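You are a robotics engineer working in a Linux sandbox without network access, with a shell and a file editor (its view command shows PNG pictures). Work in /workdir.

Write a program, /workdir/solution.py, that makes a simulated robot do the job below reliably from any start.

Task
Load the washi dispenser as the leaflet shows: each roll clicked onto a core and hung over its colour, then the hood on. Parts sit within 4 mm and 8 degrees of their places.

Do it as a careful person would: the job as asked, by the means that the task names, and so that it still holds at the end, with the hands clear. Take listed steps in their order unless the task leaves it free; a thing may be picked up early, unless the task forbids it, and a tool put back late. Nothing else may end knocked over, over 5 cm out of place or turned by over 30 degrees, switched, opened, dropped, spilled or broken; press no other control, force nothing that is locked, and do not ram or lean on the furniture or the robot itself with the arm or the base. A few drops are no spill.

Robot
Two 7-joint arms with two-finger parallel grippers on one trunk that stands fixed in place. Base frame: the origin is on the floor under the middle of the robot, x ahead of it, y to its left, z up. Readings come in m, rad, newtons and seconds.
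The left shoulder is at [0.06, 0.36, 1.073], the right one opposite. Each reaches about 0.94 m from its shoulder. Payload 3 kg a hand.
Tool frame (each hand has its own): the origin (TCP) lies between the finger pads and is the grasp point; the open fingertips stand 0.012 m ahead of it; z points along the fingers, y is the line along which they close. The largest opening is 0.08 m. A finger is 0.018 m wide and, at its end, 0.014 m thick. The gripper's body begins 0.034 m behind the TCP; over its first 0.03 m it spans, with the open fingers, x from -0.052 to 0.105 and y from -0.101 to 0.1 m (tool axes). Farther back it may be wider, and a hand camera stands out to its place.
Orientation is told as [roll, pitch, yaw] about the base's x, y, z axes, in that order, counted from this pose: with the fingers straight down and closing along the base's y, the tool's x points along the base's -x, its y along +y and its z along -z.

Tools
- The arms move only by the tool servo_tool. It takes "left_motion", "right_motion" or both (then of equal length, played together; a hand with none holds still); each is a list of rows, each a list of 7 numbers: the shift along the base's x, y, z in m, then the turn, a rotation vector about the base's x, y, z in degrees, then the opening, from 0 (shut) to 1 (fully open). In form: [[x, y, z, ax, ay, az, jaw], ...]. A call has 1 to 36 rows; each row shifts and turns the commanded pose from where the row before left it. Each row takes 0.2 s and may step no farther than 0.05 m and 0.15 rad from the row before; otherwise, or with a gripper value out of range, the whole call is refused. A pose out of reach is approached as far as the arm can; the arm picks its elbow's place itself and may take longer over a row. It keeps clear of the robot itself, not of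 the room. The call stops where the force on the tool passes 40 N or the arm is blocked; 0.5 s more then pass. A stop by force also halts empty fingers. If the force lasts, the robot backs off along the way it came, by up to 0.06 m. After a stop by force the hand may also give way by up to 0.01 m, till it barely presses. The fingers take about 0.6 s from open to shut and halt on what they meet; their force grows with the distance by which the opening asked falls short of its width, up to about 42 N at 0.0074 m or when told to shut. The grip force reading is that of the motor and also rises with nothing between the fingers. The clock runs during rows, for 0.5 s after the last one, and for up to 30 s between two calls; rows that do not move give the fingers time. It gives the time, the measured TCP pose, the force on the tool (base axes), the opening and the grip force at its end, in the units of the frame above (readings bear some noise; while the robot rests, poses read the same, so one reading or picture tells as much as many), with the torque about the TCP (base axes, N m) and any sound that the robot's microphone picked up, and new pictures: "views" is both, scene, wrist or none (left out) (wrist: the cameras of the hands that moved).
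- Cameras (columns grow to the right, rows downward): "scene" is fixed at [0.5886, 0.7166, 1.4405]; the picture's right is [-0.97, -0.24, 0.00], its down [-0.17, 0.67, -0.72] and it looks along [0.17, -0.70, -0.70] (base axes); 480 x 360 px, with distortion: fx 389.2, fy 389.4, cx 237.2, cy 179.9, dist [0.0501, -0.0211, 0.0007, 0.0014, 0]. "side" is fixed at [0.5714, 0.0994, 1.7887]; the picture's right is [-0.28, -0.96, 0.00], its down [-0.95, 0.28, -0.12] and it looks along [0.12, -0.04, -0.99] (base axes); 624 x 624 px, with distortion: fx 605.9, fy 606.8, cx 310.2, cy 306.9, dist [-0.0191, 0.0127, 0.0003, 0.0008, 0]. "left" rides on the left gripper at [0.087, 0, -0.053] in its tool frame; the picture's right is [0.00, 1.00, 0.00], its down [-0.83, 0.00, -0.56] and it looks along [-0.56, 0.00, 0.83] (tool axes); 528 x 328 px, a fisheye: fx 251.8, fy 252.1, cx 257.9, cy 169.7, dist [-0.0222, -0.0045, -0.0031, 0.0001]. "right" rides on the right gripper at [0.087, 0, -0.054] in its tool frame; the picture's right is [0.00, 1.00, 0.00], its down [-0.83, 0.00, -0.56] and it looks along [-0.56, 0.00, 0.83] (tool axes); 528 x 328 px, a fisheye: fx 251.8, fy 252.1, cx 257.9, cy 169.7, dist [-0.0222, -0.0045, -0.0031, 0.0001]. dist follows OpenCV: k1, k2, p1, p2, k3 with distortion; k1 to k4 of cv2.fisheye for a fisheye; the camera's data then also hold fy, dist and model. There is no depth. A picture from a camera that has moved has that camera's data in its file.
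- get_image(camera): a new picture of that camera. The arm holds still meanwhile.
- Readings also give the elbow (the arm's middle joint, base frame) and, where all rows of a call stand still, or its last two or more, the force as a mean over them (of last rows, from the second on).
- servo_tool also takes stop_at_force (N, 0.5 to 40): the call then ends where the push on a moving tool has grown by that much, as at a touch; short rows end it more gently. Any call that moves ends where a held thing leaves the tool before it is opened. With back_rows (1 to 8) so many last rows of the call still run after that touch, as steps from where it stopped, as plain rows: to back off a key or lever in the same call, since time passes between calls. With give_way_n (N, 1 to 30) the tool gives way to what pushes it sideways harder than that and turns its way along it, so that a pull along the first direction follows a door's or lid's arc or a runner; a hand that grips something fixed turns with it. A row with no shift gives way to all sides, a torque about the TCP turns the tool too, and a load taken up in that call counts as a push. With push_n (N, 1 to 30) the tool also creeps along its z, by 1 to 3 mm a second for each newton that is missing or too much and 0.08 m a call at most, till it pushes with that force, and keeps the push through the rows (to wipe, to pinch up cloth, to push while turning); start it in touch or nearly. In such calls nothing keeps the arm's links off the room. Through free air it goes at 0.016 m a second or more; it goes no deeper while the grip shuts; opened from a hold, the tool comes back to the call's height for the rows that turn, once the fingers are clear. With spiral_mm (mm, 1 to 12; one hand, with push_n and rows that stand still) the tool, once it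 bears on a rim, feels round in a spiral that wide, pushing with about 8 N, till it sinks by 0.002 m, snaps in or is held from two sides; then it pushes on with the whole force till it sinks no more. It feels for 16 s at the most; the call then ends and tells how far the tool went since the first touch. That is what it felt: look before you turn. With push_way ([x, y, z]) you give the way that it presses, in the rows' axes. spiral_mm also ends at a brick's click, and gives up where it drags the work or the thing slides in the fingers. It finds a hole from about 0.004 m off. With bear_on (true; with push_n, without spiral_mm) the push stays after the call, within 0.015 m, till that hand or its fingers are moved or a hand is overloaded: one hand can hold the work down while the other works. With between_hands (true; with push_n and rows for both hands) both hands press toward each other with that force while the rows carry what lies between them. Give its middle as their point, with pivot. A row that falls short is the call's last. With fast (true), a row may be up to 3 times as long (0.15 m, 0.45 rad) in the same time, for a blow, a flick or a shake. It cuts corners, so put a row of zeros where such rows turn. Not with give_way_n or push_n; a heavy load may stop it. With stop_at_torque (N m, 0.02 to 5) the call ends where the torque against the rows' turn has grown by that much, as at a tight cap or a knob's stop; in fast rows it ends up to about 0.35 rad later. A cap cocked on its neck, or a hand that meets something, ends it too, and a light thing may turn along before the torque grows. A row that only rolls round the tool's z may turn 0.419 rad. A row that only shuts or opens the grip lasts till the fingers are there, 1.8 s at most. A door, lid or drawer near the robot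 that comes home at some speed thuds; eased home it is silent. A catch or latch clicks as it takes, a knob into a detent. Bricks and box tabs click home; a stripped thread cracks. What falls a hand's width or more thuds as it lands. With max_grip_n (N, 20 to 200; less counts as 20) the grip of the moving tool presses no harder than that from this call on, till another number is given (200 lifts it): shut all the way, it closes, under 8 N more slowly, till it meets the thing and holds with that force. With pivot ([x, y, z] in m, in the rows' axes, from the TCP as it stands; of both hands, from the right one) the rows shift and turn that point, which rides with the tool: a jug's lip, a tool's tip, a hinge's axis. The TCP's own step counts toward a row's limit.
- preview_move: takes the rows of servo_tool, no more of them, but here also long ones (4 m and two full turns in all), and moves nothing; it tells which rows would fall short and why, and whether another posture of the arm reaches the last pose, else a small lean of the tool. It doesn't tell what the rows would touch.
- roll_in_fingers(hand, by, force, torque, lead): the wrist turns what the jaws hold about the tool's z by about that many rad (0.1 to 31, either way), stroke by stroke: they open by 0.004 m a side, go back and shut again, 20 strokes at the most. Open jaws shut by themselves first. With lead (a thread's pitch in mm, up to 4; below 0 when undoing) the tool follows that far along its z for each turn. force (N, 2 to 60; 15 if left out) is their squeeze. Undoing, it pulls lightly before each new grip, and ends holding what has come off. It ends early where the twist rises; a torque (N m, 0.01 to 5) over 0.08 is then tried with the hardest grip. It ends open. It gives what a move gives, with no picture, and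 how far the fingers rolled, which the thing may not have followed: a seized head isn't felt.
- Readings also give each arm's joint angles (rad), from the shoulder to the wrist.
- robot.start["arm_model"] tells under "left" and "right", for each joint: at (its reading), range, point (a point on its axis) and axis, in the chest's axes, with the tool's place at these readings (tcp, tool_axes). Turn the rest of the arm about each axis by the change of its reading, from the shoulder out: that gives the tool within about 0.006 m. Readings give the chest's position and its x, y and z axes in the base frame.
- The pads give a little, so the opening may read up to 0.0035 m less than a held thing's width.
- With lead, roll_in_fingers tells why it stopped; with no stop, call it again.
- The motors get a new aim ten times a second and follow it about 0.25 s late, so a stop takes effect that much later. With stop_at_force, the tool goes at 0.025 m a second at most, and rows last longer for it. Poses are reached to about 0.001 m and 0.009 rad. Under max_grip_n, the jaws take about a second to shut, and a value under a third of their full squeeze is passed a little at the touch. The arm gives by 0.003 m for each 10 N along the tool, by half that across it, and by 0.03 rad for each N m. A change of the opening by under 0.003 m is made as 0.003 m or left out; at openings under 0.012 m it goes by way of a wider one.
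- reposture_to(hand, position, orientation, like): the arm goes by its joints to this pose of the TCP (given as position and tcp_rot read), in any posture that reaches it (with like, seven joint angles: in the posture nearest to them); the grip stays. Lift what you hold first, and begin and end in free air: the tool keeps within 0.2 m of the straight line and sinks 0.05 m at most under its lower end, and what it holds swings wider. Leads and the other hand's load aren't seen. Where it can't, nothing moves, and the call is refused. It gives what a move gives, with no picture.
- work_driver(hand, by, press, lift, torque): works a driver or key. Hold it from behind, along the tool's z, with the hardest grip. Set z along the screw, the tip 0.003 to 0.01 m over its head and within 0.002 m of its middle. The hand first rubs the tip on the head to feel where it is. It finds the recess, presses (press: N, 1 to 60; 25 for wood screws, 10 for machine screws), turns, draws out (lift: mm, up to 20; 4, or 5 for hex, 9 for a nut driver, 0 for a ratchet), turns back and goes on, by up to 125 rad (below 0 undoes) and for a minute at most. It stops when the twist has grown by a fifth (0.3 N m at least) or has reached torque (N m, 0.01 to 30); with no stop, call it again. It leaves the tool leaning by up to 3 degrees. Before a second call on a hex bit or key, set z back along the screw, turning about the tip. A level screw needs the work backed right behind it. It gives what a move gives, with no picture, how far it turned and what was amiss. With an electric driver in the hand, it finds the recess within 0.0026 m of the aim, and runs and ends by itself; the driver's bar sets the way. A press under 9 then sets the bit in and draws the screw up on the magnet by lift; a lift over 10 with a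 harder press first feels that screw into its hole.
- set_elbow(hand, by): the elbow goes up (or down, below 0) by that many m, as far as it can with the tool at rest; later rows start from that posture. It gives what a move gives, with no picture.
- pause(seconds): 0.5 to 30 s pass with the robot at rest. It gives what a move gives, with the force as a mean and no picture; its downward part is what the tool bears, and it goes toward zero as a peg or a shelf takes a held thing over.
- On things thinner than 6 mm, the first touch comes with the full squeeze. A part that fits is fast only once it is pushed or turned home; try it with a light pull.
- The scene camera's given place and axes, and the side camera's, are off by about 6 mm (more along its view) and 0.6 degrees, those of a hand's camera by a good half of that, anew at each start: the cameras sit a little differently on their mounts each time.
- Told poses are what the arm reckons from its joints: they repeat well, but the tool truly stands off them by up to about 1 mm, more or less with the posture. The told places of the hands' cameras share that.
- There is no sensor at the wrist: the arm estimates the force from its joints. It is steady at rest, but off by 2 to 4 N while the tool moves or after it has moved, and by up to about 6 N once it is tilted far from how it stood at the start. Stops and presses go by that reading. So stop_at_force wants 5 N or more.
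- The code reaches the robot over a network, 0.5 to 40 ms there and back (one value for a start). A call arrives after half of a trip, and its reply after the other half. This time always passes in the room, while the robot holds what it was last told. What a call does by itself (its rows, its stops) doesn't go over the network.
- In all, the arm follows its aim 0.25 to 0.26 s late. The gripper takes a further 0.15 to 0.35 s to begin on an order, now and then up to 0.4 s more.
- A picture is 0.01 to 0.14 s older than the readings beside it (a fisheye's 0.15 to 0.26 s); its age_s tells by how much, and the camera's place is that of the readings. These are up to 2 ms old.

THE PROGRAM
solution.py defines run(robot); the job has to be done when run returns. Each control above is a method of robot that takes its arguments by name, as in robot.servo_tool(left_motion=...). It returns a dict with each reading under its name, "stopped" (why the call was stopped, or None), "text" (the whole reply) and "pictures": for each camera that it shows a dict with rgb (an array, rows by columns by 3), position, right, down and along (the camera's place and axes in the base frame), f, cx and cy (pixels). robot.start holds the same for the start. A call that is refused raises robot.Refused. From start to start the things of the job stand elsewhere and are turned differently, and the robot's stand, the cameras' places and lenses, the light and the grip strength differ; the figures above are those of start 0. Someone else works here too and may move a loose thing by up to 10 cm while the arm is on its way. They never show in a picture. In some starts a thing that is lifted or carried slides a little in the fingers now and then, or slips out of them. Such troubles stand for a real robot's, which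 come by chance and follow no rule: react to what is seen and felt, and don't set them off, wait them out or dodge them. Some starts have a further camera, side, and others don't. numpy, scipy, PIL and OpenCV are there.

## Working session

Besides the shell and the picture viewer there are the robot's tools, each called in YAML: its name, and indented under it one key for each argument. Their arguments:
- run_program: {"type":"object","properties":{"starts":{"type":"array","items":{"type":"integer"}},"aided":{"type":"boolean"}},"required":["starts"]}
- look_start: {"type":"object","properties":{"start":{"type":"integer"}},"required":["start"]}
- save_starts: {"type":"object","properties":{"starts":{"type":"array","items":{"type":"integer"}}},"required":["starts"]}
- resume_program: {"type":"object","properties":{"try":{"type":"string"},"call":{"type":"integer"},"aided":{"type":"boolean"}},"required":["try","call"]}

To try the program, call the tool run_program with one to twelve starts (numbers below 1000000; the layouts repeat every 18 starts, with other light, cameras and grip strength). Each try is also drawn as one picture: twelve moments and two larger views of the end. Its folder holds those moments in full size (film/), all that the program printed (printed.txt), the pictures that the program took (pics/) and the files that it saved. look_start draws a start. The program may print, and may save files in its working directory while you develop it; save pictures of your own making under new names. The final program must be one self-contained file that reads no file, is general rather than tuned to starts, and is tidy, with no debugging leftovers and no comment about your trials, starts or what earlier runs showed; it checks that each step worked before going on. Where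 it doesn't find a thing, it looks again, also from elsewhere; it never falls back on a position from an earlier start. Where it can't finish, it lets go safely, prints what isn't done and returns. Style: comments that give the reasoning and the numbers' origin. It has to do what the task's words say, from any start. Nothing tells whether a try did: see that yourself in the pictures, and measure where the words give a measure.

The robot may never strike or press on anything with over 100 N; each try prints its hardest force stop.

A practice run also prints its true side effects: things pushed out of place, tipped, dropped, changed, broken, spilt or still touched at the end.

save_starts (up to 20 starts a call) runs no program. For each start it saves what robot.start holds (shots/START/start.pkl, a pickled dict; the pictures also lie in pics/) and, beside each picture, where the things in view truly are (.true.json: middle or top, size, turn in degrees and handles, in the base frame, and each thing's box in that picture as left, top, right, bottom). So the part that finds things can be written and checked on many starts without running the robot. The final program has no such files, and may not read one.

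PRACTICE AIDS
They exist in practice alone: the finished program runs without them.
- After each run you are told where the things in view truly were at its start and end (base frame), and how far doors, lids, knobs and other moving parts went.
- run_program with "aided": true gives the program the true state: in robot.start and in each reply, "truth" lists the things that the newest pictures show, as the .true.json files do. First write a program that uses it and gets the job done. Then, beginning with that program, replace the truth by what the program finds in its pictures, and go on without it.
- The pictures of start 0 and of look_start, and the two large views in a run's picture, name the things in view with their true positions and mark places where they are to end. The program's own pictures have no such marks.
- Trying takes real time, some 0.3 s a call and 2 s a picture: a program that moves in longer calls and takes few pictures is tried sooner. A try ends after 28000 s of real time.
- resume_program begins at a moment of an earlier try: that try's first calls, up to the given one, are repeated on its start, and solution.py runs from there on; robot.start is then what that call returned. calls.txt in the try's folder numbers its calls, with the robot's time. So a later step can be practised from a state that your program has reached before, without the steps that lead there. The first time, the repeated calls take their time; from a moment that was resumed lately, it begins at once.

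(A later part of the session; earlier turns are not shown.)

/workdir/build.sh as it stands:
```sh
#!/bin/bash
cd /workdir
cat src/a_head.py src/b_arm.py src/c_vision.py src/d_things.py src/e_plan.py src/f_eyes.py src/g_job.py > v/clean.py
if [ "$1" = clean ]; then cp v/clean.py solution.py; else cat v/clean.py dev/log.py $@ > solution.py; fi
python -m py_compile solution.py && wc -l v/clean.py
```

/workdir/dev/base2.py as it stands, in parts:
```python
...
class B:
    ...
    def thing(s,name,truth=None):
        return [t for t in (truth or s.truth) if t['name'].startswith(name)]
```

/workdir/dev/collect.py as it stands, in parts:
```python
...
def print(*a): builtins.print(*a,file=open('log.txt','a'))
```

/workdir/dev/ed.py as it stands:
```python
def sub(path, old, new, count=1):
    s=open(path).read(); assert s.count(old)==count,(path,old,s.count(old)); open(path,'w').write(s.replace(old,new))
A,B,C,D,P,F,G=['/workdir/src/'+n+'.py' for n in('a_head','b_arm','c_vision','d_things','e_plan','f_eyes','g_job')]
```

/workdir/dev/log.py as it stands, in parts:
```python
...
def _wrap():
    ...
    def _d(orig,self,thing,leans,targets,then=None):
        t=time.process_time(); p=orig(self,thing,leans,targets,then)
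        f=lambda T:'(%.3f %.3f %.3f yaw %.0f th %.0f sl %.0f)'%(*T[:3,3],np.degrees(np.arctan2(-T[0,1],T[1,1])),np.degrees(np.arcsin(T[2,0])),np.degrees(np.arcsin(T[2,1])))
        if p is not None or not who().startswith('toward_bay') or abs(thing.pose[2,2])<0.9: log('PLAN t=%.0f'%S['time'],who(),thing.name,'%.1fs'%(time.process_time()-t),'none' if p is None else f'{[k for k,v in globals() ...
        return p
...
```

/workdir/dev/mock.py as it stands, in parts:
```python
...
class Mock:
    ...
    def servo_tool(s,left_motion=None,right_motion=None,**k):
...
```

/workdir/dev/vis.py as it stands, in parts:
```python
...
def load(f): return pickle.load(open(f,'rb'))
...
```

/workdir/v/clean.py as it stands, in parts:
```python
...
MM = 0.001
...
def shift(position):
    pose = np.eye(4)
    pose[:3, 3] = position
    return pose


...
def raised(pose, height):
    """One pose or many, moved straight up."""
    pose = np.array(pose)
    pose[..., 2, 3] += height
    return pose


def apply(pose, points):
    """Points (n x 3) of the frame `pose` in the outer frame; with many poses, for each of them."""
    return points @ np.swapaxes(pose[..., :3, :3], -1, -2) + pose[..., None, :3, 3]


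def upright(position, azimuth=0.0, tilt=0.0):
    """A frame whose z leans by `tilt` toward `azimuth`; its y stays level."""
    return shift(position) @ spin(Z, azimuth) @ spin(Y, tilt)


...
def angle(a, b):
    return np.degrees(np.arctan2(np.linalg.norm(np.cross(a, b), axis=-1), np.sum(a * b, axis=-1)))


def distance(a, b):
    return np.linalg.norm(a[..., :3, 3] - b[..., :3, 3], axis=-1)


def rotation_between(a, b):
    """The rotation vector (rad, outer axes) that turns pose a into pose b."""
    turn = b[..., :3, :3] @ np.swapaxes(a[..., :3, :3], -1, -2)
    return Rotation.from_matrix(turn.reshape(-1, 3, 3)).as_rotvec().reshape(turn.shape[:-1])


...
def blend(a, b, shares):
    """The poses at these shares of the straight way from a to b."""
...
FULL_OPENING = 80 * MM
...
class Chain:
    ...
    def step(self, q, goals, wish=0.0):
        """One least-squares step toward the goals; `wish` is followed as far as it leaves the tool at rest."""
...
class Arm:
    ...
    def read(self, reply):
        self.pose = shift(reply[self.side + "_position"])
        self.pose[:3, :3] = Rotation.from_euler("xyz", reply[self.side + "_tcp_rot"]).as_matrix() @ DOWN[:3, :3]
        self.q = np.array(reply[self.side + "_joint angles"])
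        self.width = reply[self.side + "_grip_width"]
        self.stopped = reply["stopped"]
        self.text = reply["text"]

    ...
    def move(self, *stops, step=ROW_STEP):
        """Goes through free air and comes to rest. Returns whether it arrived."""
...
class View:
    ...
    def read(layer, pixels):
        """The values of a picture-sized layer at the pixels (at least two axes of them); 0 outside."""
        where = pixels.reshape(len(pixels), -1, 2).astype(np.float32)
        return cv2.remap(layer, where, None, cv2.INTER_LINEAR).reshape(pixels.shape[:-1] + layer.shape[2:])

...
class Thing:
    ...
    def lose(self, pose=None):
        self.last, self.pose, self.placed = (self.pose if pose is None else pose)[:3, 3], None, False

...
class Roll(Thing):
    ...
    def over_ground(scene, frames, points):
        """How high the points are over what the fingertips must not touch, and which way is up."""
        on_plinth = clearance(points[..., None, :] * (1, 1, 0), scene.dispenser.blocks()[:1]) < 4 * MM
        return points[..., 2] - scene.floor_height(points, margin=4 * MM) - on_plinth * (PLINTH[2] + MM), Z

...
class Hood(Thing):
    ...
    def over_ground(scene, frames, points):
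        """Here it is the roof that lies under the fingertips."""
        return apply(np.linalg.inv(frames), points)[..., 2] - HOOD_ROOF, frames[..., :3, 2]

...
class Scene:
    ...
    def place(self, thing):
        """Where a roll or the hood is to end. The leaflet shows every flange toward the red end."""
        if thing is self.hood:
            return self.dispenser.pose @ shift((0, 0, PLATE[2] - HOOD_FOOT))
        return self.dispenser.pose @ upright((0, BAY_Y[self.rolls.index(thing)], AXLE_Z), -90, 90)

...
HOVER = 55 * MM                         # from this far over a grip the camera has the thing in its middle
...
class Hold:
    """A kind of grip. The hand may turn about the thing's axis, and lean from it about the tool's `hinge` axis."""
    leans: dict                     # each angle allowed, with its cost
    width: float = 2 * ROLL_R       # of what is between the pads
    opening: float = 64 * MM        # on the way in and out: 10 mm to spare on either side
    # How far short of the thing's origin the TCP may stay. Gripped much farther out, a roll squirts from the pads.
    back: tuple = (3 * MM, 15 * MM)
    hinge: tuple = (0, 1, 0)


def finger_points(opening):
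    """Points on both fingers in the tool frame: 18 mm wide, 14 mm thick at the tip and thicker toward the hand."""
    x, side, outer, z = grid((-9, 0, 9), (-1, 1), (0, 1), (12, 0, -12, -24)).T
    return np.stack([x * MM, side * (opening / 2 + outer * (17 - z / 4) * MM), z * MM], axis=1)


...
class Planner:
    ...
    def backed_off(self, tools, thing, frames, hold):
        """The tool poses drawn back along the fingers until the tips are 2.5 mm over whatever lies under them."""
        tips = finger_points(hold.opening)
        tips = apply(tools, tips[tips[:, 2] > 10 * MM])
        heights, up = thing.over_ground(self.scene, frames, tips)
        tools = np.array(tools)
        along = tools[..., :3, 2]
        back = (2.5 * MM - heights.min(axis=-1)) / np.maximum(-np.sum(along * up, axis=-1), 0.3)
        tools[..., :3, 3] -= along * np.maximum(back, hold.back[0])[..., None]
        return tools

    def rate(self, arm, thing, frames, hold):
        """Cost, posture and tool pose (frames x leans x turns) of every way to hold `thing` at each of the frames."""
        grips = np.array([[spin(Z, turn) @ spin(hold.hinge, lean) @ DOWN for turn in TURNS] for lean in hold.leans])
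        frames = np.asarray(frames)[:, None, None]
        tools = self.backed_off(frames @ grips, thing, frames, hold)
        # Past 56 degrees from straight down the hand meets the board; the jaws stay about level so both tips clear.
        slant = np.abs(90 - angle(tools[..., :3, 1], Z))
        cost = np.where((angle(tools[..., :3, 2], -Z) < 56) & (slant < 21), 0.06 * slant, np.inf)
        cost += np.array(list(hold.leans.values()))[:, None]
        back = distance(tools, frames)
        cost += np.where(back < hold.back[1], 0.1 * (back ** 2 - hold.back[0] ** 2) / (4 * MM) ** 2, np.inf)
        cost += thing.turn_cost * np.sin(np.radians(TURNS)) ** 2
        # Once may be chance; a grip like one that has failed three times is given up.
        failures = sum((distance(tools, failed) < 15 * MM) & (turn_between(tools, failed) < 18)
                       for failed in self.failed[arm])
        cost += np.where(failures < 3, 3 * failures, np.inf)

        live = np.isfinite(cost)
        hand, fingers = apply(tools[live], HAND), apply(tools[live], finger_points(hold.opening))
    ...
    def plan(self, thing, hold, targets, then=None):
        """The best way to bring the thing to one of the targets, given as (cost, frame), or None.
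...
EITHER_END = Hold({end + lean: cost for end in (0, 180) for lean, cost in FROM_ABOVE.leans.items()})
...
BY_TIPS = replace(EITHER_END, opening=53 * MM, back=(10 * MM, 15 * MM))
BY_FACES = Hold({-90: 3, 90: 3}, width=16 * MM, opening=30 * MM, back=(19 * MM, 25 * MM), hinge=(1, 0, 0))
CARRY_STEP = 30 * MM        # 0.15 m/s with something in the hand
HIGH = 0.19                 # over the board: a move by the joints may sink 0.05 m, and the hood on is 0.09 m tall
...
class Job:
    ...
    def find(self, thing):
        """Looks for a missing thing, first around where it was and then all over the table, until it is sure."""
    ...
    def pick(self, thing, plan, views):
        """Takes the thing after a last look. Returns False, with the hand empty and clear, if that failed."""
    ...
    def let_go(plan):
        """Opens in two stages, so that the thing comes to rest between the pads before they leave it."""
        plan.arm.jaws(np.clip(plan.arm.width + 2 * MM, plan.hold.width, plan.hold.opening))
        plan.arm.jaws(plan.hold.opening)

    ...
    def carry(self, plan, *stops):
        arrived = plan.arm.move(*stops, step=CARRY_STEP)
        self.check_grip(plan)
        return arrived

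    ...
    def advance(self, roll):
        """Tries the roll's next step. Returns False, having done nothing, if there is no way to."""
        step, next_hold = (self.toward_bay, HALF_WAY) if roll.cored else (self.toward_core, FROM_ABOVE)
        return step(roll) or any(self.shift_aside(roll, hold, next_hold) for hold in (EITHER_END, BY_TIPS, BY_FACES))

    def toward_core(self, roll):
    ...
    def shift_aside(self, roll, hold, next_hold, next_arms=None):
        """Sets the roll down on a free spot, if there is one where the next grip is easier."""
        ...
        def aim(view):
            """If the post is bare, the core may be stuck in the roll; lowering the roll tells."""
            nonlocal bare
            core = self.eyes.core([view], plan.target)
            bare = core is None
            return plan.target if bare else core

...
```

```bash
cd /workdir && python3 - <<'E'
import sys; sys.path.insert(0,'dev')
from ed import *
sub(P,'''    hinge: tuple = (0, 1, 0)
''','''    hinge: tuple = (0, 1, 0)
    aside: float = 0.0              # how far the pads' middle is off the thing's, along the tool's x
''')
sub(P,'''        tips = finger_points(hold.opening)
        tips = apply(tools, tips[tips[:, 2] > 10 * MM])
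        heights, up = thing.over_ground(self.scene, frames, tips)
        tools = np.array(tools)
''','''        tools = tools @ shift(hold.aside * X)
        tips = finger_points(hold.opening)
        tips = apply(tools, tips[tips[:, 2] > 10 * MM])
        heights, up = thing.over_ground(self.scene, frames, tips)
''')
sub(P,'''        back = distance(tools, frames)
''','''        back = distance(tools @ shift(-hold.aside * X), frames)
''')
sub(G,'''CARRY_STEP =''','''# For one that hangs on an upright, with the next uprights where the fingers would go: with the edges of the pads.
BY_EDGES = [replace(BY_TIPS, back=(5 * MM, 13 * MM), aside=aside * MM) for aside in (-10, 10, -15, 15)]
CARRY_STEP =''')
sub(G,'''        return step(roll) or any(self.shift_aside(roll, hold, next_hold) for hold in (EITHER_END, BY_TIPS, BY_FACES))
''','''        holds = EITHER_END, BY_TIPS, BY_FACES, *BY_EDGES
        return step(roll) or any(self.shift_aside(roll, hold, next_hold) for hold in holds)
''')
sub('dev/log.py','''{[k for k,v in globals().items() if v is leans][0]}''','''{([k for k,v in globals().items() if v is leans]+["aside%.0f"%(leans.aside*1000)])[0]}''')
E
cat > dev/stress_disp.py <<'E'


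# ---- development only: lets bare rolls fall on the dispenser on purpose, to practise the recovery
def _stress(times=3):
    S={}; give=Job.give_core; find=Job.find; adv=Job.advance
    def log(*a): print(*a,file=open('log.txt','a'))
    def give_core(self,roll,plan,index):
        if S.get(roll.name,0)>=times: return give(self,roll,plan,index)
        rng=S.setdefault('rng',np.random.default_rng(int(abs(self.scene.board[:3,3].sum())*1e7)+SEED))
        if not self.pick(roll,plan,()): return
        arm=plan.arm; D=self.scene.dispenser.pose; held=np.linalg.inv(plan.grip)
        S[roll.name]=S.get(roll.name,0)+1
        x,y=rng.uniform(-0.022,0.022),rng.uniform(-0.11,0.06); h=max(plan.put[2,3]+roll.hover,D[2,3]+0.09)
        def at(xx,yy):
            T=blend(plan.take,plan.put,[0.6])[0]; T[:3,3]=apply(D,np.array([[xx,yy,0]]))[0]; T[2,3]=h; return T
        a,b=at(x,y-0.07),at(x+rng.uniform(-.01,.01),y+0.05); top=max(plan.height,h+0.03)
        try:
            self.carry(plan,raised(arm.aim,top-arm.aim[2,3]),raised(a,top-h),a)
            poses=blend(a,b,np.arange(1,7)/6); k=1
            before=np.concatenate([arm.aim[None],poses[:-1]]); jaw=np.where(np.arange(6)<k,0,plan.hold.opening/FULL_OPENING)
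            rows=np.column_stack([poses[:,:3,3]-before[:,:3,3],np.degrees(rotation_between(before,poses)),jaw])
            arm.read(arm.robot.servo_tool(**{arm.side+'_motion':rows.tolist()})); arm.aim=arm.pose
        except Dropped: pass
        log('   STRESS drop',roll.name,'at %.0f %.0f'%(x*1000,y*1000))
        arm.opening=plan.hold.opening; roll.lose(at(x,y)); self.let_go(plan); arm.move(raised(arm.aim,HOVER))
    def find1(self,thing):
        find(self,thing)
        if 'roll' in thing.name:
            L=np.linalg.inv(self.scene.dispenser.pose)@thing.pose; z=L[:3,2]*np.sign(L[2,2])
            log('   STATE',thing.name,'cored' if thing.cored else 'bare',(L[:3,3]*1000).round(0),'tilt %.0f az %.0f'%(angle(z,Z),np.degrees(np.arctan2(z[1],z[0]))))
    def advance(self,roll):
        if S.get(('stuck',roll.name),0)>1: return False
        r=adv(self,roll)
        if not r: log('   !!! NOGRIP',roll.name); S['stuck',roll.name]=S.get(('stuck',roll.name),0)+1
        return r
    Job.give_core=give_core; Job.find=find1; Job.advance=advance
SEED=1
_stress()
E
./build.sh dev/stress_disp.py; cat > /tmp/off.py <<'E'
import sys,pickle,time,numpy as np
sys.path.insert(0,'/workdir/v'); import clean as S
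from clean import *
class R:
    start=pickle.load(open('/workdir/shots/2/start.pkl','rb'))
job=Job(R); sc=job.scene
sc.board=shift((0.64,0.075,0.749)); sc.dispenser.pose=shift((0.64,0.075,0.749))
sc.posts=[shift((x,y,0.79)) for x in(.59,.68) for y in(.24,.318,.396)]; sc.cores=[p for p in sc.posts if p[1,3]>.3]
sc.hood.pose=shift((0.818,-0.132,0.82))
for r,p in zip(sc.rolls,[0,0,0,(.68,-.246,.756),(.56,.098,.756),(.602,-.383,.747)]):
    if p: r.pose=shift(p)
for r in sc.rolls[:2]: r.cored=r.placed=True; r.pose=sc.place(r)
job.set_down=lambda thing,plan,views=(): print('  down',plan.arm.side,'cost %.1f'%plan.cost,'aside',plan.hold.aside,'back',plan.hold.back,plan.take[:3,3].round(3),'lean %.0f'%angle(plan.take[:3,2],-Z),'put lean %.0f'%angle(plan.put[:3,2],-Z))
job.give_core=lambda *a: print('  core')
y=sc.rolls[2]
for x,z,t,az in((-15,35,45,180),(-15,35,45,165),(-15,35,45,150),(-12,38,40,180),(15,35,45,0),(-8,42,30,180),(-20,34,65,180)):
    y.pose=upright((0.64+x/1e3,0.044,0.749+z/1e3),az,t); t0=time.time(); print(x,z,t,az); print('  ',job.advance(y),'%.1fs'%(time.time()-t0))
E
export OMP_NUM_THREADS=1 OPENBLAS_NUM_THREADS=1; python3 /tmp/off.py
```

```text
1707 v/clean.py
-15 35 45 180
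  down right cost 11.0 aside -0.01 back (0.005, 0.013000000000000001) [0.614 0.044 0.787] lean 12 put lean 33
   True 3.0s
-15 35 45 165
  down right cost 8.8 aside -0.01 back (0.005, 0.013000000000000001) [0.61  0.045 0.789] lean 34 put lean 12
   True 2.9s
-15 35 45 150
   False 1.5s
-12 38 40 180
  down right cost 7.9 aside -0.015 back (0.005, 0.013000000000000001) [0.612 0.044 0.788] lean 16 put lean 24
   True 3.2s
15 35 45 0
  down right cost 10.6 aside -0.01 back (0.005, 0.013000000000000001) [0.666 0.044 0.787] lean 12 put lean 33
   True 2.9s
-8 42 30 180
   False 1.6s
-20 34 65 180
  down right cost 9.1 aside 0.0 back (0.01, 0.015) [0.609 0.045 0.791] lean 54 put lean 12
   True 2.9s
```

run_program:
  starts: [0,1,2,3,4,5]
  aided: true

```text
start 0: the program ran to its end; ended at 1017 s after 444 calls; force stops 0; side effects: none; picture: runs/041_start0/film.png
truly, at the start (base frame, m): tape core middle [0.69, 0.24, 0.79], turned 90.0 degrees; tape core middle [0.69, 0.318, 0.79], turned 90.0 degrees; tape core middle [0.69, 0.396, 0.79], turned 90.0 degrees; tape core middle [0.78, 0.24, 0.79], turned 90.0 degrees; tape core middle [0.78, 0.318, 0.79], turned 90.0 degrees; tape core middle [0.78, 0.396, 0.79], turned 90.0 degrees; dust hood middle [0.878, 0.101, 0.788], turned 58.0 degrees; red washi roll middle [0.855, -0.088, 0.756], turned 124.0 degrees; orange washi roll middle [0.674, -0.352, 0.747], turned -109.0 degrees; yellow washi roll middle [0.776, -0.146, 0.756], turned -117.0 degrees; green washi roll middle [0.78, -0.246, 0.756], turned 90.0 degrees; blue washi roll middle [0.598, -0.209, 0.756], turned -77.0 degrees; purple washi roll middle [0.64, -0.013, 0.756], turned 176.0 degrees; washi dispenser middle [0.74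, 0.075, 0.772], turned -90.0 degrees; loading board middle [0.74, 0.075, 0.76], turned -90.0 degrees
truly, at the end (base frame, m): tape core middle [0.741, 0.152, 0.786], turned 0.0 degrees; tape core middle [0.69, 0.318, 0.79], turned 90.0 degrees; tape core middle [0.69, 0.396, 0.79], turned 90.0 degrees; tape core middle [0.78, 0.24, 0.79], turned 90.0 degrees; tape core middle [0.78, 0.318, 0.79], turned 90.0 degrees; tape core middle [0.78, 0.396, 0.79], turned 90.0 degrees; dust hood middle [0.878, 0.101, 0.788], turned 58.0 degrees; red washi roll middle [0.741, 0.152, 0.786], turned -180.0 degrees; orange washi roll middle [0.753, 0.076, 0.783], turned -98.0 degrees; yellow washi roll middle [0.72, 0.039, 0.783], turned -77.0 degrees; green washi roll middle [0.758, 0.04, 0.785], turned 48.0 degrees; blue washi roll middle [0.598, -0.209, 0.756], turned -77.0 degrees; purple washi roll middle [0.64, -0.013, 0.756], turned 176.0 degrees
Not finished: the green roll was not found. Not in place: orange roll, yellow roll, green roll, blue roll, purple roll, hood.

start 1: the program ran to its end; ended at 1375 s after 588 calls; force stops 1, the hardest at 40 N; side effects: none; picture: runs/041_start1/film.png
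truly, at the start (base frame, m): tape core middle [0.54, 0.19, 0.79], turned 90.0 degrees; tape core middle [0.54, 0.268, 0.79], turned 90.0 degrees; tape core middle [0.54, 0.346, 0.79], turned 90.0 degrees; tape core middle [0.63, 0.19, 0.79], turned 90.0 degrees; tape core middle [0.63, 0.268, 0.79], turned 90.0 degrees; tape core middle [0.63, 0.346, 0.79], turned 90.0 degrees; dust hood middle [0.772, 0.067, 0.786], turned 75.0 degrees; red washi roll middle [0.681, -0.231, 0.756], turned -135.0 degrees; orange washi roll middle [0.512, -0.235, 0.756], turned 10.0 degrees; yellow washi roll middle [0.475, -0.405, 0.747], turned 27.0 degrees; green washi roll middle [0.63, -0.296, 0.756], turned 90.0 degrees; blue washi roll middle [0.445, -0.067, 0.756], turned -129.0 degrees; purple washi roll middle [0.444, -0.215, 0.756], turned -25.0 degrees; washi dispenser middle [0.59, 0.025, 0.772], turned -90.0 degrees; loading board middle [0.59, 0.025, 0.76], turned -90.0 degrees
truly, at the end (base frame, m): tape core middle [0.585, 0.07, 0.786], turned 1.0 degrees; tape core middle [0.585, 0.007, 0.786], turned 0.0 degrees; tape core middle [0.532, 0.344, 0.79], turned 91.0 degrees; tape core middle [0.623, 0.188, 0.79], turned 95.0 degrees; tape core middle [0.622, 0.266, 0.79], turned 93.0 degrees; tape core middle [0.622, 0.345, 0.79], turned 91.0 degrees; dust hood middle [0.71, -0.195, 0.788], turned 90.0 degrees; red washi roll middle [0.608, -0.065, 0.783], turned -73.0 degrees; orange washi roll middle [0.585, 0.07, 0.786], turned -179.0 degrees; yellow washi roll middle [0.603, -0.029, 0.784], turned -23.0 degrees; green washi roll middle [0.585, 0.007, 0.786], turned -180.0 degrees; blue washi roll middle [0.623, 0.188, 0.79], turned -28.0 degrees; purple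 washi roll middle [0.622, 0.266, 0.79], turned -58.0 degrees
Not finished: no grip gets at the red roll. Not in place: red roll, yellow roll, blue roll, purple roll, hood.

start 2: the program ran to its end; ended at 1051 s after 493 calls; force stops 0; side effects: none; picture: runs/041_start2/film.png
truly, at the start (base frame, m): tape core middle [0.59, 0.24, 0.79], turned 90.0 degrees; tape core middle [0.59, 0.318, 0.79], turned 90.0 degrees; tape core middle [0.59, 0.396, 0.79], turned 90.0 degrees; tape core middle [0.68, 0.24, 0.79], turned 90.0 degrees; tape core middle [0.68, 0.318, 0.79], turned 90.0 degrees; tape core middle [0.68, 0.396, 0.79], turned 90.0 degrees; dust hood middle [0.818, -0.132, 0.786], turned 84.0 degrees; red washi roll middle [0.77, 0.096, 0.756], turned 63.0 degrees; orange washi roll middle [0.549, -0.235, 0.756], turned 71.0 degrees; yellow washi roll middle [0.659, -0.177, 0.756], turned 22.0 degrees; green washi roll middle [0.68, -0.246, 0.756], turned 90.0 degrees; blue washi roll middle [0.56, 0.098, 0.756], turned -29.0 degrees; purple washi roll middle [0.602, -0.383, 0.747], turned 82.0 degrees; washi dispenser middle [0.64, 0.075, 0.772], turned -90.0 degrees; loading board middle [0.64, 0.075, 0.76], turned -90.0 degrees
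truly, at the end (base frame, m): tape core middle [0.639, 0.152, 0.786], turned 0.0 degrees; tape core middle [0.589, 0.317, 0.79], turned 90.0 degrees; tape core middle [0.589, 0.396, 0.79], turned 90.0 degrees; tape core middle [0.639, 0.09, 0.786], turned -180.0 degrees; tape core middle [0.679, 0.318, 0.79], turned 92.0 degrees; tape core middle [0.679, 0.396, 0.79], turned 90.0 degrees; dust hood middle [0.759, -0.146, 0.788], turned 90.0 degrees; red washi roll middle [0.639, 0.152, 0.786], turned 0.0 degrees; orange washi roll middle [0.652, 0.044, 0.783], turned 101.0 degrees; yellow washi roll middle [0.639, 0.09, 0.786], turned 0.0 degrees; green washi roll middle [0.658, 0.008, 0.785], turned 60.0 degrees; blue washi roll middle [0.589, 0.317, 0.79], turned 67.0 degrees; purple washi roll middle [0.679, 0.318, 0.79], turned -56.0 degrees
Not finished: no grip gets at the orange roll. Not in place: orange roll, green roll, blue roll, purple roll, hood.

start 3: the program ran to its end; ended at 1172 s after 458 calls; force stops 0; side effects: none; picture: runs/041_start3/film.png
truly, at the start (base frame, m): tape core middle [0.54, 0.14, 0.79], turned 90.0 degrees; tape core middle [0.54, 0.218, 0.79], turned 90.0 degrees; tape core middle [0.54, 0.296, 0.79], turned 90.0 degrees; tape core middle [0.63, 0.14, 0.79], turned 90.0 degrees; tape core middle [0.63, 0.218, 0.79], turned 90.0 degrees; tape core middle [0.63, 0.296, 0.79], turned 90.0 degrees; dust hood middle [0.464, 0.053, 0.788], turned -92.0 degrees; red washi roll middle [0.468, -0.204, 0.756], turned -81.0 degrees; orange washi roll middle [0.695, -0.168, 0.756], turned 65.0 degrees; yellow washi roll middle [0.52, -0.271, 0.756], turned -73.0 degrees; green washi roll middle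 [0.63, -0.346, 0.756], turned 90.0 degrees; blue washi roll middle [0.696, -0.243, 0.756], turned -23.0 degrees; purple washi roll middle [0.61, -0.483, 0.747], turned 175.0 degrees; washi dispenser middle [0.59, -0.025, 0.772], turned -90.0 degrees; loading board middle [0.59, -0.025, 0.76], turned -90.0 degrees
truly, at the end (base frame, m): tape core middle [0.54, 0.14, 0.79], turned 90.0 degrees; tape core middle [0.54, 0.218, 0.79], turned 90.0 degrees; tape core middle [0.54, 0.296, 0.79], turned 90.0 degrees; tape core middle [0.63, 0.14, 0.79], turned 90.0 degrees; tape core middle [0.63, 0.218, 0.79], turned 90.0 degrees; tape core middle [0.63, 0.296, 0.79], turned 90.0 degrees; dust hood middle [0.464, 0.053, 0.788], turned -92.0 degrees; red washi roll middle [0.569, -0.09, 0.783], turned -83.0 degrees; orange washi roll middle [0.601, -0.022, 0.783], turned 102.0 degrees; yellow washi roll middle [0.605, -0.086, 0.784], turned -116.0 degrees; green washi roll middle [0.53, -0.027, 0.756], turned -60.0 degrees; blue washi roll middle [0.696, -0.243, 0.756], turned -23.0 degrees; purple washi roll middle [0.61, -0.483, 0.747], turned 175.0 degrees
Not finished: the orange roll was not found. Not in place: red roll, orange roll, yellow roll, green roll, blue roll, purple roll, hood.

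start 4: the program ran to its end; ended at 1676 s after 847 calls; force stops 0; side effects: none; picture: runs/041_start4/film.png
truly, at the start (base frame, m): tape core middle [0.69, 0.24, 0.79], turned 90.0 degrees; tape core middle [0.69, 0.318, 0.79], turned 90.0 degrees; tape core middle [0.69, 0.396, 0.79], turned 90.0 degrees; tape core middle [0.78, 0.24, 0.79], turned 90.0 degrees; tape core middle [0.78, 0.318, 0.79], turned 90.0 degrees; tape core middle [0.78, 0.396, 0.79], turned 90.0 degrees; dust hood middle [0.874, 0.074, 0.788], turned 99.0 degrees; red washi roll middle [0.672, -0.181, 0.756], turned -26.0 degrees; orange washi roll middle [0.626, -0.096, 0.756], turned 109.0 degrees; yellow washi roll middle [0.623, -0.354, 0.747], turned 58.0 degrees; green washi roll middle [0.78, -0.246, 0.756], turned 90.0 degrees; blue washi roll middle [0.828, -0.365, 0.747], turned 65.0 degrees; purple washi roll middle [0.882, -0.246, 0.756], turned -139.0 degrees; washi dispenser middle [0.74, 0.075, 0.772], turned -90.0 degrees; loading board middle [0.74, 0.075, 0.76], turned -90.0 degrees
truly, at the end (base frame, m): tape core middle [0.741, 0.152, 0.786], turned 0.0 degrees; tape core middle [0.74, 0.059, 0.786], turned 0.0 degrees; tape core middle [0.69, 0.396, 0.79], turned 90.0 degrees; tape core middle [0.741, 0.121, 0.786], turned 180.0 degrees; tape core middle [0.639, -0.026, 0.771], turned -90.0 degrees; tape core middle [0.78, 0.396, 0.79], turned 90.0 degrees; dust hood middle [0.74, -0.188, 0.788], turned 90.0 degrees; red washi roll middle [0.741, 0.152, 0.786], turned 180.0 degrees; orange washi roll middle [0.741, 0.121, 0.786], turned 180.0 degrees; yellow washi roll middle [0.751, -0.019, 0.783], turned 83.0 degrees;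 green washi roll middle [0.74, 0.059, 0.786], turned 0.0 degrees; blue washi roll middle [0.793, 0.074, 0.771], turned 129.0 degrees; purple washi roll middle [0.639, -0.026, 0.771], turned 90.0 degrees
Not finished: no grip gets at the yellow roll. Not in place: yellow roll, blue roll, purple roll, hood.

start 5: the program ran to its end; ended at 914 s after 386 calls; force stops 0; side effects: none; picture: runs/041_start5/film.png
truly, at the start (base frame, m): tape core middle [0.39, 0.14, 0.79], turned 90.0 degrees; tape core middle [0.39, 0.218, 0.79], turned 90.0 degrees; tape core middle [0.39, 0.296, 0.79], turned 90.0 degrees; tape core middle [0.48, 0.14, 0.79], turned 90.0 degrees; tape core middle [0.48, 0.218, 0.79], turned 90.0 degrees; tape core middle [0.48, 0.296, 0.79], turned 90.0 degrees; dust hood middle [0.55, -0.025, 0.788], turned -90.0 degrees; red washi roll middle [0.629, -0.137, 0.747], turned 22.0 degrees; orange washi roll middle [0.322, -0.006, 0.756], turned -174.0 degrees; yellow washi roll middle [0.351, -0.092, 0.756], turned 40.0 degrees; green washi roll middle [0.48, -0.346, 0.756], turned 90.0 degrees; blue washi roll middle [0.345, -0.165, 0.756], turned 0.0 degrees; purple washi roll middle [0.35, 0.074, 0.756], turned -53.0 degrees; washi dispenser middle [0.44, -0.025, 0.772], turned -90.0 degrees; loading board middle [0.44, -0.025, 0.76], turned -90.0 degrees; dispenser leaflet middle [0.822, -0.019, 0.873], turned -96.0 degrees
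truly, at the end (base frame, m): tape core middle [0.39, 0.141, 0.79], turned 90.0 degrees; tape core middle [0.39, 0.218, 0.79], turned 90.0 degrees; tape core middle [0.39, 0.296, 0.79], turned 90.0 degrees; tape core middle [0.48, 0.141, 0.79], turned 92.0 degrees; tape core middle [0.48, 0.218, 0.79], turned 90.0 degrees; tape core middle [0.48, 0.296, 0.79], turned 90.0 degrees; dust hood middle [0.559, -0.245, 0.788], turned -90.0 degrees; red washi roll middle [0.461, -0.056, 0.783], turned 87.0 degrees; orange washi roll middle [0.501, -0.084, 0.756], turned 11.0 degrees; yellow washi roll middle [0.463, -0.105, 0.784], turned 77.0 degrees; green washi roll middle [0.48, 0.141, 0.79], turned 176.0 degrees; blue washi roll middle [0.493, -0.002, 0.761], turned -110.0 degrees; purple washi roll middle [0.39, 0.141, 0.79], turned 6.0 degrees
Not finished: no grip gets at the red roll. Not in place: red roll, orange roll, yellow roll, green roll, blue roll, purple roll, hood.
```

```bash
cd /workdir && for i in 0 1 2 3 4 5; do echo == $i; grep -E "STATE|NOGRIP|STRESS|PLAN.*(aside|BY_|EITHER)|pick failed|missing after" runs/041_start$i/log.txt | awk '/STRESS/{printf "\n%s %s %s |", $3,$6,$7; next} /STATE/{$1="";$2="";$3="";printf " S%s", $0; next} /NOGRIP/{printf " NOGRIP-%s",$3; next} /PLAN/{printf " <%s:%s>",substr($4,1,1),$7; next} /pick failed/{printf " pf"; next} {printf " LOST"}' | tr -s ' ' | cut -c1-220; echo; done
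```

```text
== 0

red 14 -96 | S bare [ 23. -121. 12.] tilt 11 az -91
red -2 -2 | S bare [ 0. -42. 54.] tilt 2 az -177
red -6 -29 | S bare [-16. -64. 35.] tilt 68 az -162 <r:none> <r:none> <r:none> <r:none> <r:none> <r:none> <r:none> <r:none> <r:none> <r:none> <r:none> <r:none> <r:aside15> <o:FROM_ABOVE> pf <o:FROM_ABOVE>
orange 11 39 | S bare [12. -1. 33.] tilt 59 az -21 <o:none> <o:none> <o:none> <o:none> <o:none> <o:none> <o:none> <o:none> <o:none> <o:none> <o:none> <o:none> NOGRIP-orange <y:FROM_ABOVE> <o:none> <o:none> <o:none> <o:no
yellow -16 20 | S bare [-58. -14. 10.] tilt 13 az 174
yellow -7 8 | S bare [-23. -36. 32.] tilt 89 az -164 <y:none> <y:none> <y:none> <y:none> <y:none> <y:none> <y:none> <y:none> <y:none> <y:none> <y:none> <y:none> NOGRIP-yellow <g:FROM_ABOVE> <y:none> <y:none> <y:none> <y:
green -9 22 | S bare [-15. -14. 60.] tilt 25 az 146 <g:FROM_ABOVE>
green 12 5 |

== 1

red 20 -25 | S bare [ 59. -51. 8.] tilt 2 az 165
red 16 -23 | S bare [ 73. -77. 8.] tilt 2 az -176
red 19 -61 | S bare [ 22. -88. 34.] tilt 89 az -163 <r:none> <r:none> <r:none> <r:none> <r:none> <r:none> <r:none> <r:none> <r:none> <r:none> <r:none> <r:none> <r:none> <r:none> NOGRIP-red
orange -2 -94 | S bare [ -7. -165. 8.] tilt 2 az 141 <r:none> <r:none> <r:none> <r:none> <r:none> <r:none> <r:none> <r:none> <r:none> <r:none> <r:none> <r:none> <r:none> <r:none> NOGRIP-red
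orange -0 9 | S bare [ 2. -16. 55.] tilt 1 az -175
orange 1 -9 | S bare [ -1. -43. 55.] tilt 1 az 149 pf
yellow -2 -82 | S bare [ 1. -158. 8.] tilt 2 az 176
yellow 21 -21 | S bare [ 19. -53. 36.] tilt 83 az 62 <y:none> <y:none> <y:none> <y:none> <y:none> <y:none> <y:none> <y:none> <y:none> <y:none> <y:none> <y:none> <y:none> NOGRIP-yellow pf <y:none> <y:none> <y:none> <y:non
green 21 25 | S bare [71. 4. 8.] tilt 2 az 166
green -18 45 | S bare [-68. 24. 8.] tilt 3 az 175
green -0 -90 | S bare [ -15. -147. 7.] tilt 2 az 172
blue -8 -10 | S bare [-55. -48. 12.] tilt 4 az -141 pf
blue 9 19 | S bare [112. 4. 22.] tilt 90 az -93 <b:none> <b:none> <b:none> <b:none> <b:none> <b:none> <b:none> <b:BY_FACES> <b:none> pf <b:none>
blue 3 -43 | S bare [-13. -95. 36.] tilt 60 az -154 <b:FROM_ABOVE> pf <b:EITHER_END> <b:BY_TIPS> <b:none> <b:aside-10> <b:aside10> <b:aside-15> <b:aside15> NOGRIP-blue <p:FROM_ABOVE> pf <b:EITHER_END> <b:BY_TIPS> <b:none
purple -11 51 | S bare [-57. 15. 11.] tilt 12 az -178
purple 17 36 | S bare [48. 23. 15.] tilt 19 az 5
purple -19 7 | S bare [-60. -23. 8.] tilt 6 az -8 pf <p:EITHER_END> <p:BY_TIPS> <p:none> <p:aside-10> <p:aside10> <p:aside-15> <p:aside15> NOGRIP-purple <h:left> LOST <p:EITHER_END> <p:BY_TIPS> <p:none> <p:aside-10> <p:a

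== 2

red -21 15 | S bare [-73. -36. 7.] tilt 2 az -177
red 16 -109 | S bare [ 33. -159. 7.] tilt 2 az 175 pf S bare [ 100. -215. 7.] tilt 2 az 164
red -12 -71 | S bare [-11. -92. 35.] tilt 56 az 179 <r:none> <r:none> <r:none> <r:none> <r:none> <r:none> <r:none> <r:none> <r:none> <r:aside-10> pf
orange 3 -12 | S bare [ 14. -29. 35.] tilt 64 az 24 <o:none> <o:none> <o:none> <o:none> <o:none> <o:none> <o:none> <o:none> <o:none> <o:none> <o:none> <o:none> NOGRIP-orange
yellow 13 -50 | S bare [ 65. -75. 7.] tilt 2 az 179 <o:none> <o:none> <o:none> <o:none> <o:none> <o:none> <o:none> <o:none> <o:none> <o:none> <o:none> <o:none> NOGRIP-orange
yellow -14 32 | S bare [-59. 4. 17.] tilt 29 az -44 <y:FROM_ABOVE>
yellow 8 -79 | S bare [ 28. -135. 8.] tilt 2 az 177 pf
green 2 -26 | S bare [ 19. -68. 36.] tilt 80 az -51 <g:none> <g:none> <g:none> <g:none> <g:none> <g:none> <g:none> <g:none> <g:none> <g:none> <g:none> NOGRIP-green
blue -8 -82 | S bare [ -5. -159. 8.] tilt 5 az -5 <g:none> <g:none> <g:none> <g:none> <g:none> <g:none> <g:none> <g:none> <g:none> <g:none> <g:none> NOGRIP-green
blue -11 42 | S bare [-69. -3. 8.] tilt 5 az -19
blue -14 18 | S bare [-66. -15. 8.] tilt 5 az -29 <b:EITHER_END> <b:BY_TIPS> <b:none> <b:aside-10> <b:aside10> <b:aside-15> <b:aside15> NOGRIP-blue <p:FROM_ABOVE> pf <b:EITHER_END> <b:BY_TIPS> <b:none> <b:aside-10> <b:as
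purple 2 -71 | S bare [ 2. -138. 8.] tilt 6 az 5
purple -17 41 | S bare [-59. 36. 8.] tilt 5 az -17
purple -13 18 | S bare [-49. -17. 13.] tilt 18 az 179 <p:FROM_ABOVE> <p:EITHER_END> <p:BY_TIPS> <p:none> <p:aside-10> <p:aside10> <p:aside-15> <p:aside15> NOGRIP-purple <h:right> <p:EITHER_END> <p:BY_TIPS> <p:none> <p:as

== 3

red -6 -82 | S bare [ -23. -152. 8.] tilt 1 az 166
red 20 35 | S bare [60. 17. 8.] tilt 1 az -148
red -11 -38 | S bare [-20. -74. 33.] tilt 89 az -180 <r:none> <r:none> <r:none> <r:none> <r:none> <r:none> <r:none> <r:none> <r:none> <r:none> <r:none> <r:none> <r:none> NOGRIP-red
orange -4 22 | S bare [ 5. 3. 35.] tilt 71 az -0 <r:none> <r:none> <r:none> <r:none> <r:none> <r:none> <r:none> <r:none> <r:none> <r:none> <r:none> <r:none> <r:none> NOGRIP-red <o:none> <o:none> <o:none> <o:none> <o:none
yellow 5 41 | S bare [-55. 6. 11.] tilt 12 az 176 <o:none> <o:none> <o:none> <o:none> <o:none> <o:none> <o:none> <o:none> <o:none> <o:none> <o:none> <o:none> <o:none> NOGRIP-orange <y:FROM_ABOVE>
yellow 4 -34 | S bare [ 14. -61. 36.] tilt 70 az 21 <y:none> <y:none> <y:none> <y:none> <y:none> <y:none> <y:none> <y:none> <y:none> <y:none> <y:none> <y:none> <y:none> NOGRIP-yellow pf <y:none> <y:none> <y:none> <y:none
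green -2 10 | S bare [ -1. -22. 59.] tilt 15 az -76
green -11 -89 | S bare [ -17. -163. 8.] tilt 1 az 176
green -21 -43 | S bare [-61. -2. 9.] tilt 5 az -13 <g:FROM_ABOVE> pf

== 4

red 3 -71 | S bare [ -1. -72. 54.] tilt 1 az 165
red -14 -2 | S bare [-12. -32. 35.] tilt 57 az -167 <r:none> <r:none> <r:none> <r:none> <r:none> <r:none> <r:none> <r:none> <r:none> <r:none> <r:none> <r:aside-15>
red -20 45 | S bare [-64. 5. 8.] tilt 1 az 163
orange -13 -96 | S bare [ -8. -121. 12.] tilt 12 az -70 <o:FROM_ABOVE>
orange 1 -24 | S bare [ -2. -61. 23.] tilt 6 az 47 <o:FROM_ABOVE> pf <o:FROM_ABOVE>
orange 16 -97 | S bare [ 1. -151. 8.] tilt 5 az -1 <y:FROM_ABOVE> pf <y:FROM_ABOVE>
yellow -18 53 | S bare [-56. 11. 11.] tilt 11 az 179
yellow -21 -15 | S bare [-64. -50. 8.] tilt 1 az 148
yellow 14 -56 | S bare [ 10. -92. 34.] tilt 57 az 2 <y:none> <y:none> <y:none> <y:none> <y:none> <y:none> <y:none> <y:none> <y:none> <y:none> <y:none> NOGRIP-yellow <g:FROM_ABOVE> <y:none> <y:none> <y:none> <y:none> <y:n
green 4 -46 | S bare [ 1. -80. 60.] tilt 15 az 97
green -17 -99 | S bare [ -15. -127. 11.] tilt 10 az -67 <g:FROM_ABOVE>
green -21 -40 | S bare [-71. -67. 8.] tilt 4 az -0 <b:FROM_ABOVE>
blue 13 -49 | S bare [53. -1. 21.] tilt 90 az 39 <b:none> <b:none> <b:none> <b:none> <b:none> <b:none> <b:none> <b:none> <b:none> <b:none> NOGRIP-blue <p:FROM_ABOVE> <b:none> <b:none> <b:none> <b:none> <b:none> <b:none> 
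purple -7 -66 | S bare [-57. -89. 12.] tilt 8 az 163
purple -10 -88 | S bare [ -40. -150. 8.] tilt 4 az 4
purple -6 -110 | S bare [ -6. -142. 8.] tilt 3 az 55 <p:FROM_ABOVE> <p:none> <p:none> <p:BY_FACES> <p:none> <p:none> <p:aside-15> <p:none> NOGRIP-purple <h:left> <p:none> <p:none> <p:BY_FACES> <p:none> <p:none> <p:BY_FAC

== 5

red 8 9 | S bare [ 16. -32. 35.] tilt 74 az -15 <r:none> <r:none> <r:none> <r:none> <r:none> <r:none> <r:none> <r:none> <r:none> <r:none> <r:none> <r:none> <r:none> NOGRIP-red
orange -20 -22 | S bare [-12. -63. 35.] tilt 62 az -172 <r:none> <r:none> <r:none> <r:none> <r:none> <r:none> <r:none> <r:none> <r:none> <r:none> <r:none> <r:none> <r:none> NOGRIP-red <o:none> <o:none> <o:none> <o:none> 
orange 6 -98 | S bare [ 2. -129. 11.] tilt 11 az -73
orange 22 -18 | S bare [ 54. -60. 22.] tilt 37 az 136 <o:none> <o:none> <o:none> <o:none> <o:none> <o:none> <o:none> <o:none> <o:none> <o:none> <o:none> <o:none> <o:none> NOGRIP-orange
yellow 15 -47 | S bare [ 23. -80. 35.] tilt 67 az 2 <o:none> <o:none> <o:none> <o:none> <o:none> <o:none> <o:none> <o:none> <o:none> <o:none> <o:none> <o:none> <o:none> NOGRIP-orange <y:none> <y:none> <y:none> <y:none> <
green -0 34 | S bare [-1. 3. 39.] tilt 47 az 93 <g:FROM_ABOVE>
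green -11 -33 | S bare [-14. -63. 35.] tilt 70 az -170 <g:none> <g:none> <g:none> <g:none> <g:none> <g:none> <g:none> <g:none> <g:none> <g:none> <g:none> <g:aside-15>
green 5 -18 | S bare [-14. -31. 35.] tilt 69 az -174 <g:none> <g:none> <g:none> <g:none> <g:none> <g:none> <g:none> <g:none> <g:none> <g:none> <g:none> <g:aside-15> pf S bare [ 22. -32. 33.] tilt 89 az 177 <g:none> <g:no
blue 8 -29 | S bare [ 9. -69. 60.] tilt 18 az 148 <g:EITHER_END> <g:BY_TIPS> <g:none> <g:aside-10> <g:aside10> <g:aside-15> <g:aside15> NOGRIP-green <b:FROM_ABOVE>
blue 21 15 | S bare [53. 23. 12.] tilt 14 az 1 <b:none> <b:none> <b:none> <b:none> <b:none> <b:none> <b:none> <b:none> <b:none> <b:none> <b:none> <b:none> NOGRIP-blue
purple 2 -108 | S bare [ 4. -135. 8.] tilt 5 az -22 <b:none> <b:none> <b:none> <b:none> <b:none> <b:none> <b:none> <b:none> <b:none> <b:none> <b:none> <b:none> NOGRIP-blue
purple -18 -101 | S bare [ -14. -122. 12.] tilt 13 az -76
purple 1 -92 | S bare [ 1. -122. 12.] tilt 12 az -71 <p:EITHER_END> <p:BY_TIPS> <p:none> <p:aside-10> <p:aside10> <p:aside-15> <p:aside15> NOGRIP-purple <h:right> <p:EITHER_END> <p:BY_TIPS> <p:none> <p:aside-10> <p:aside
```

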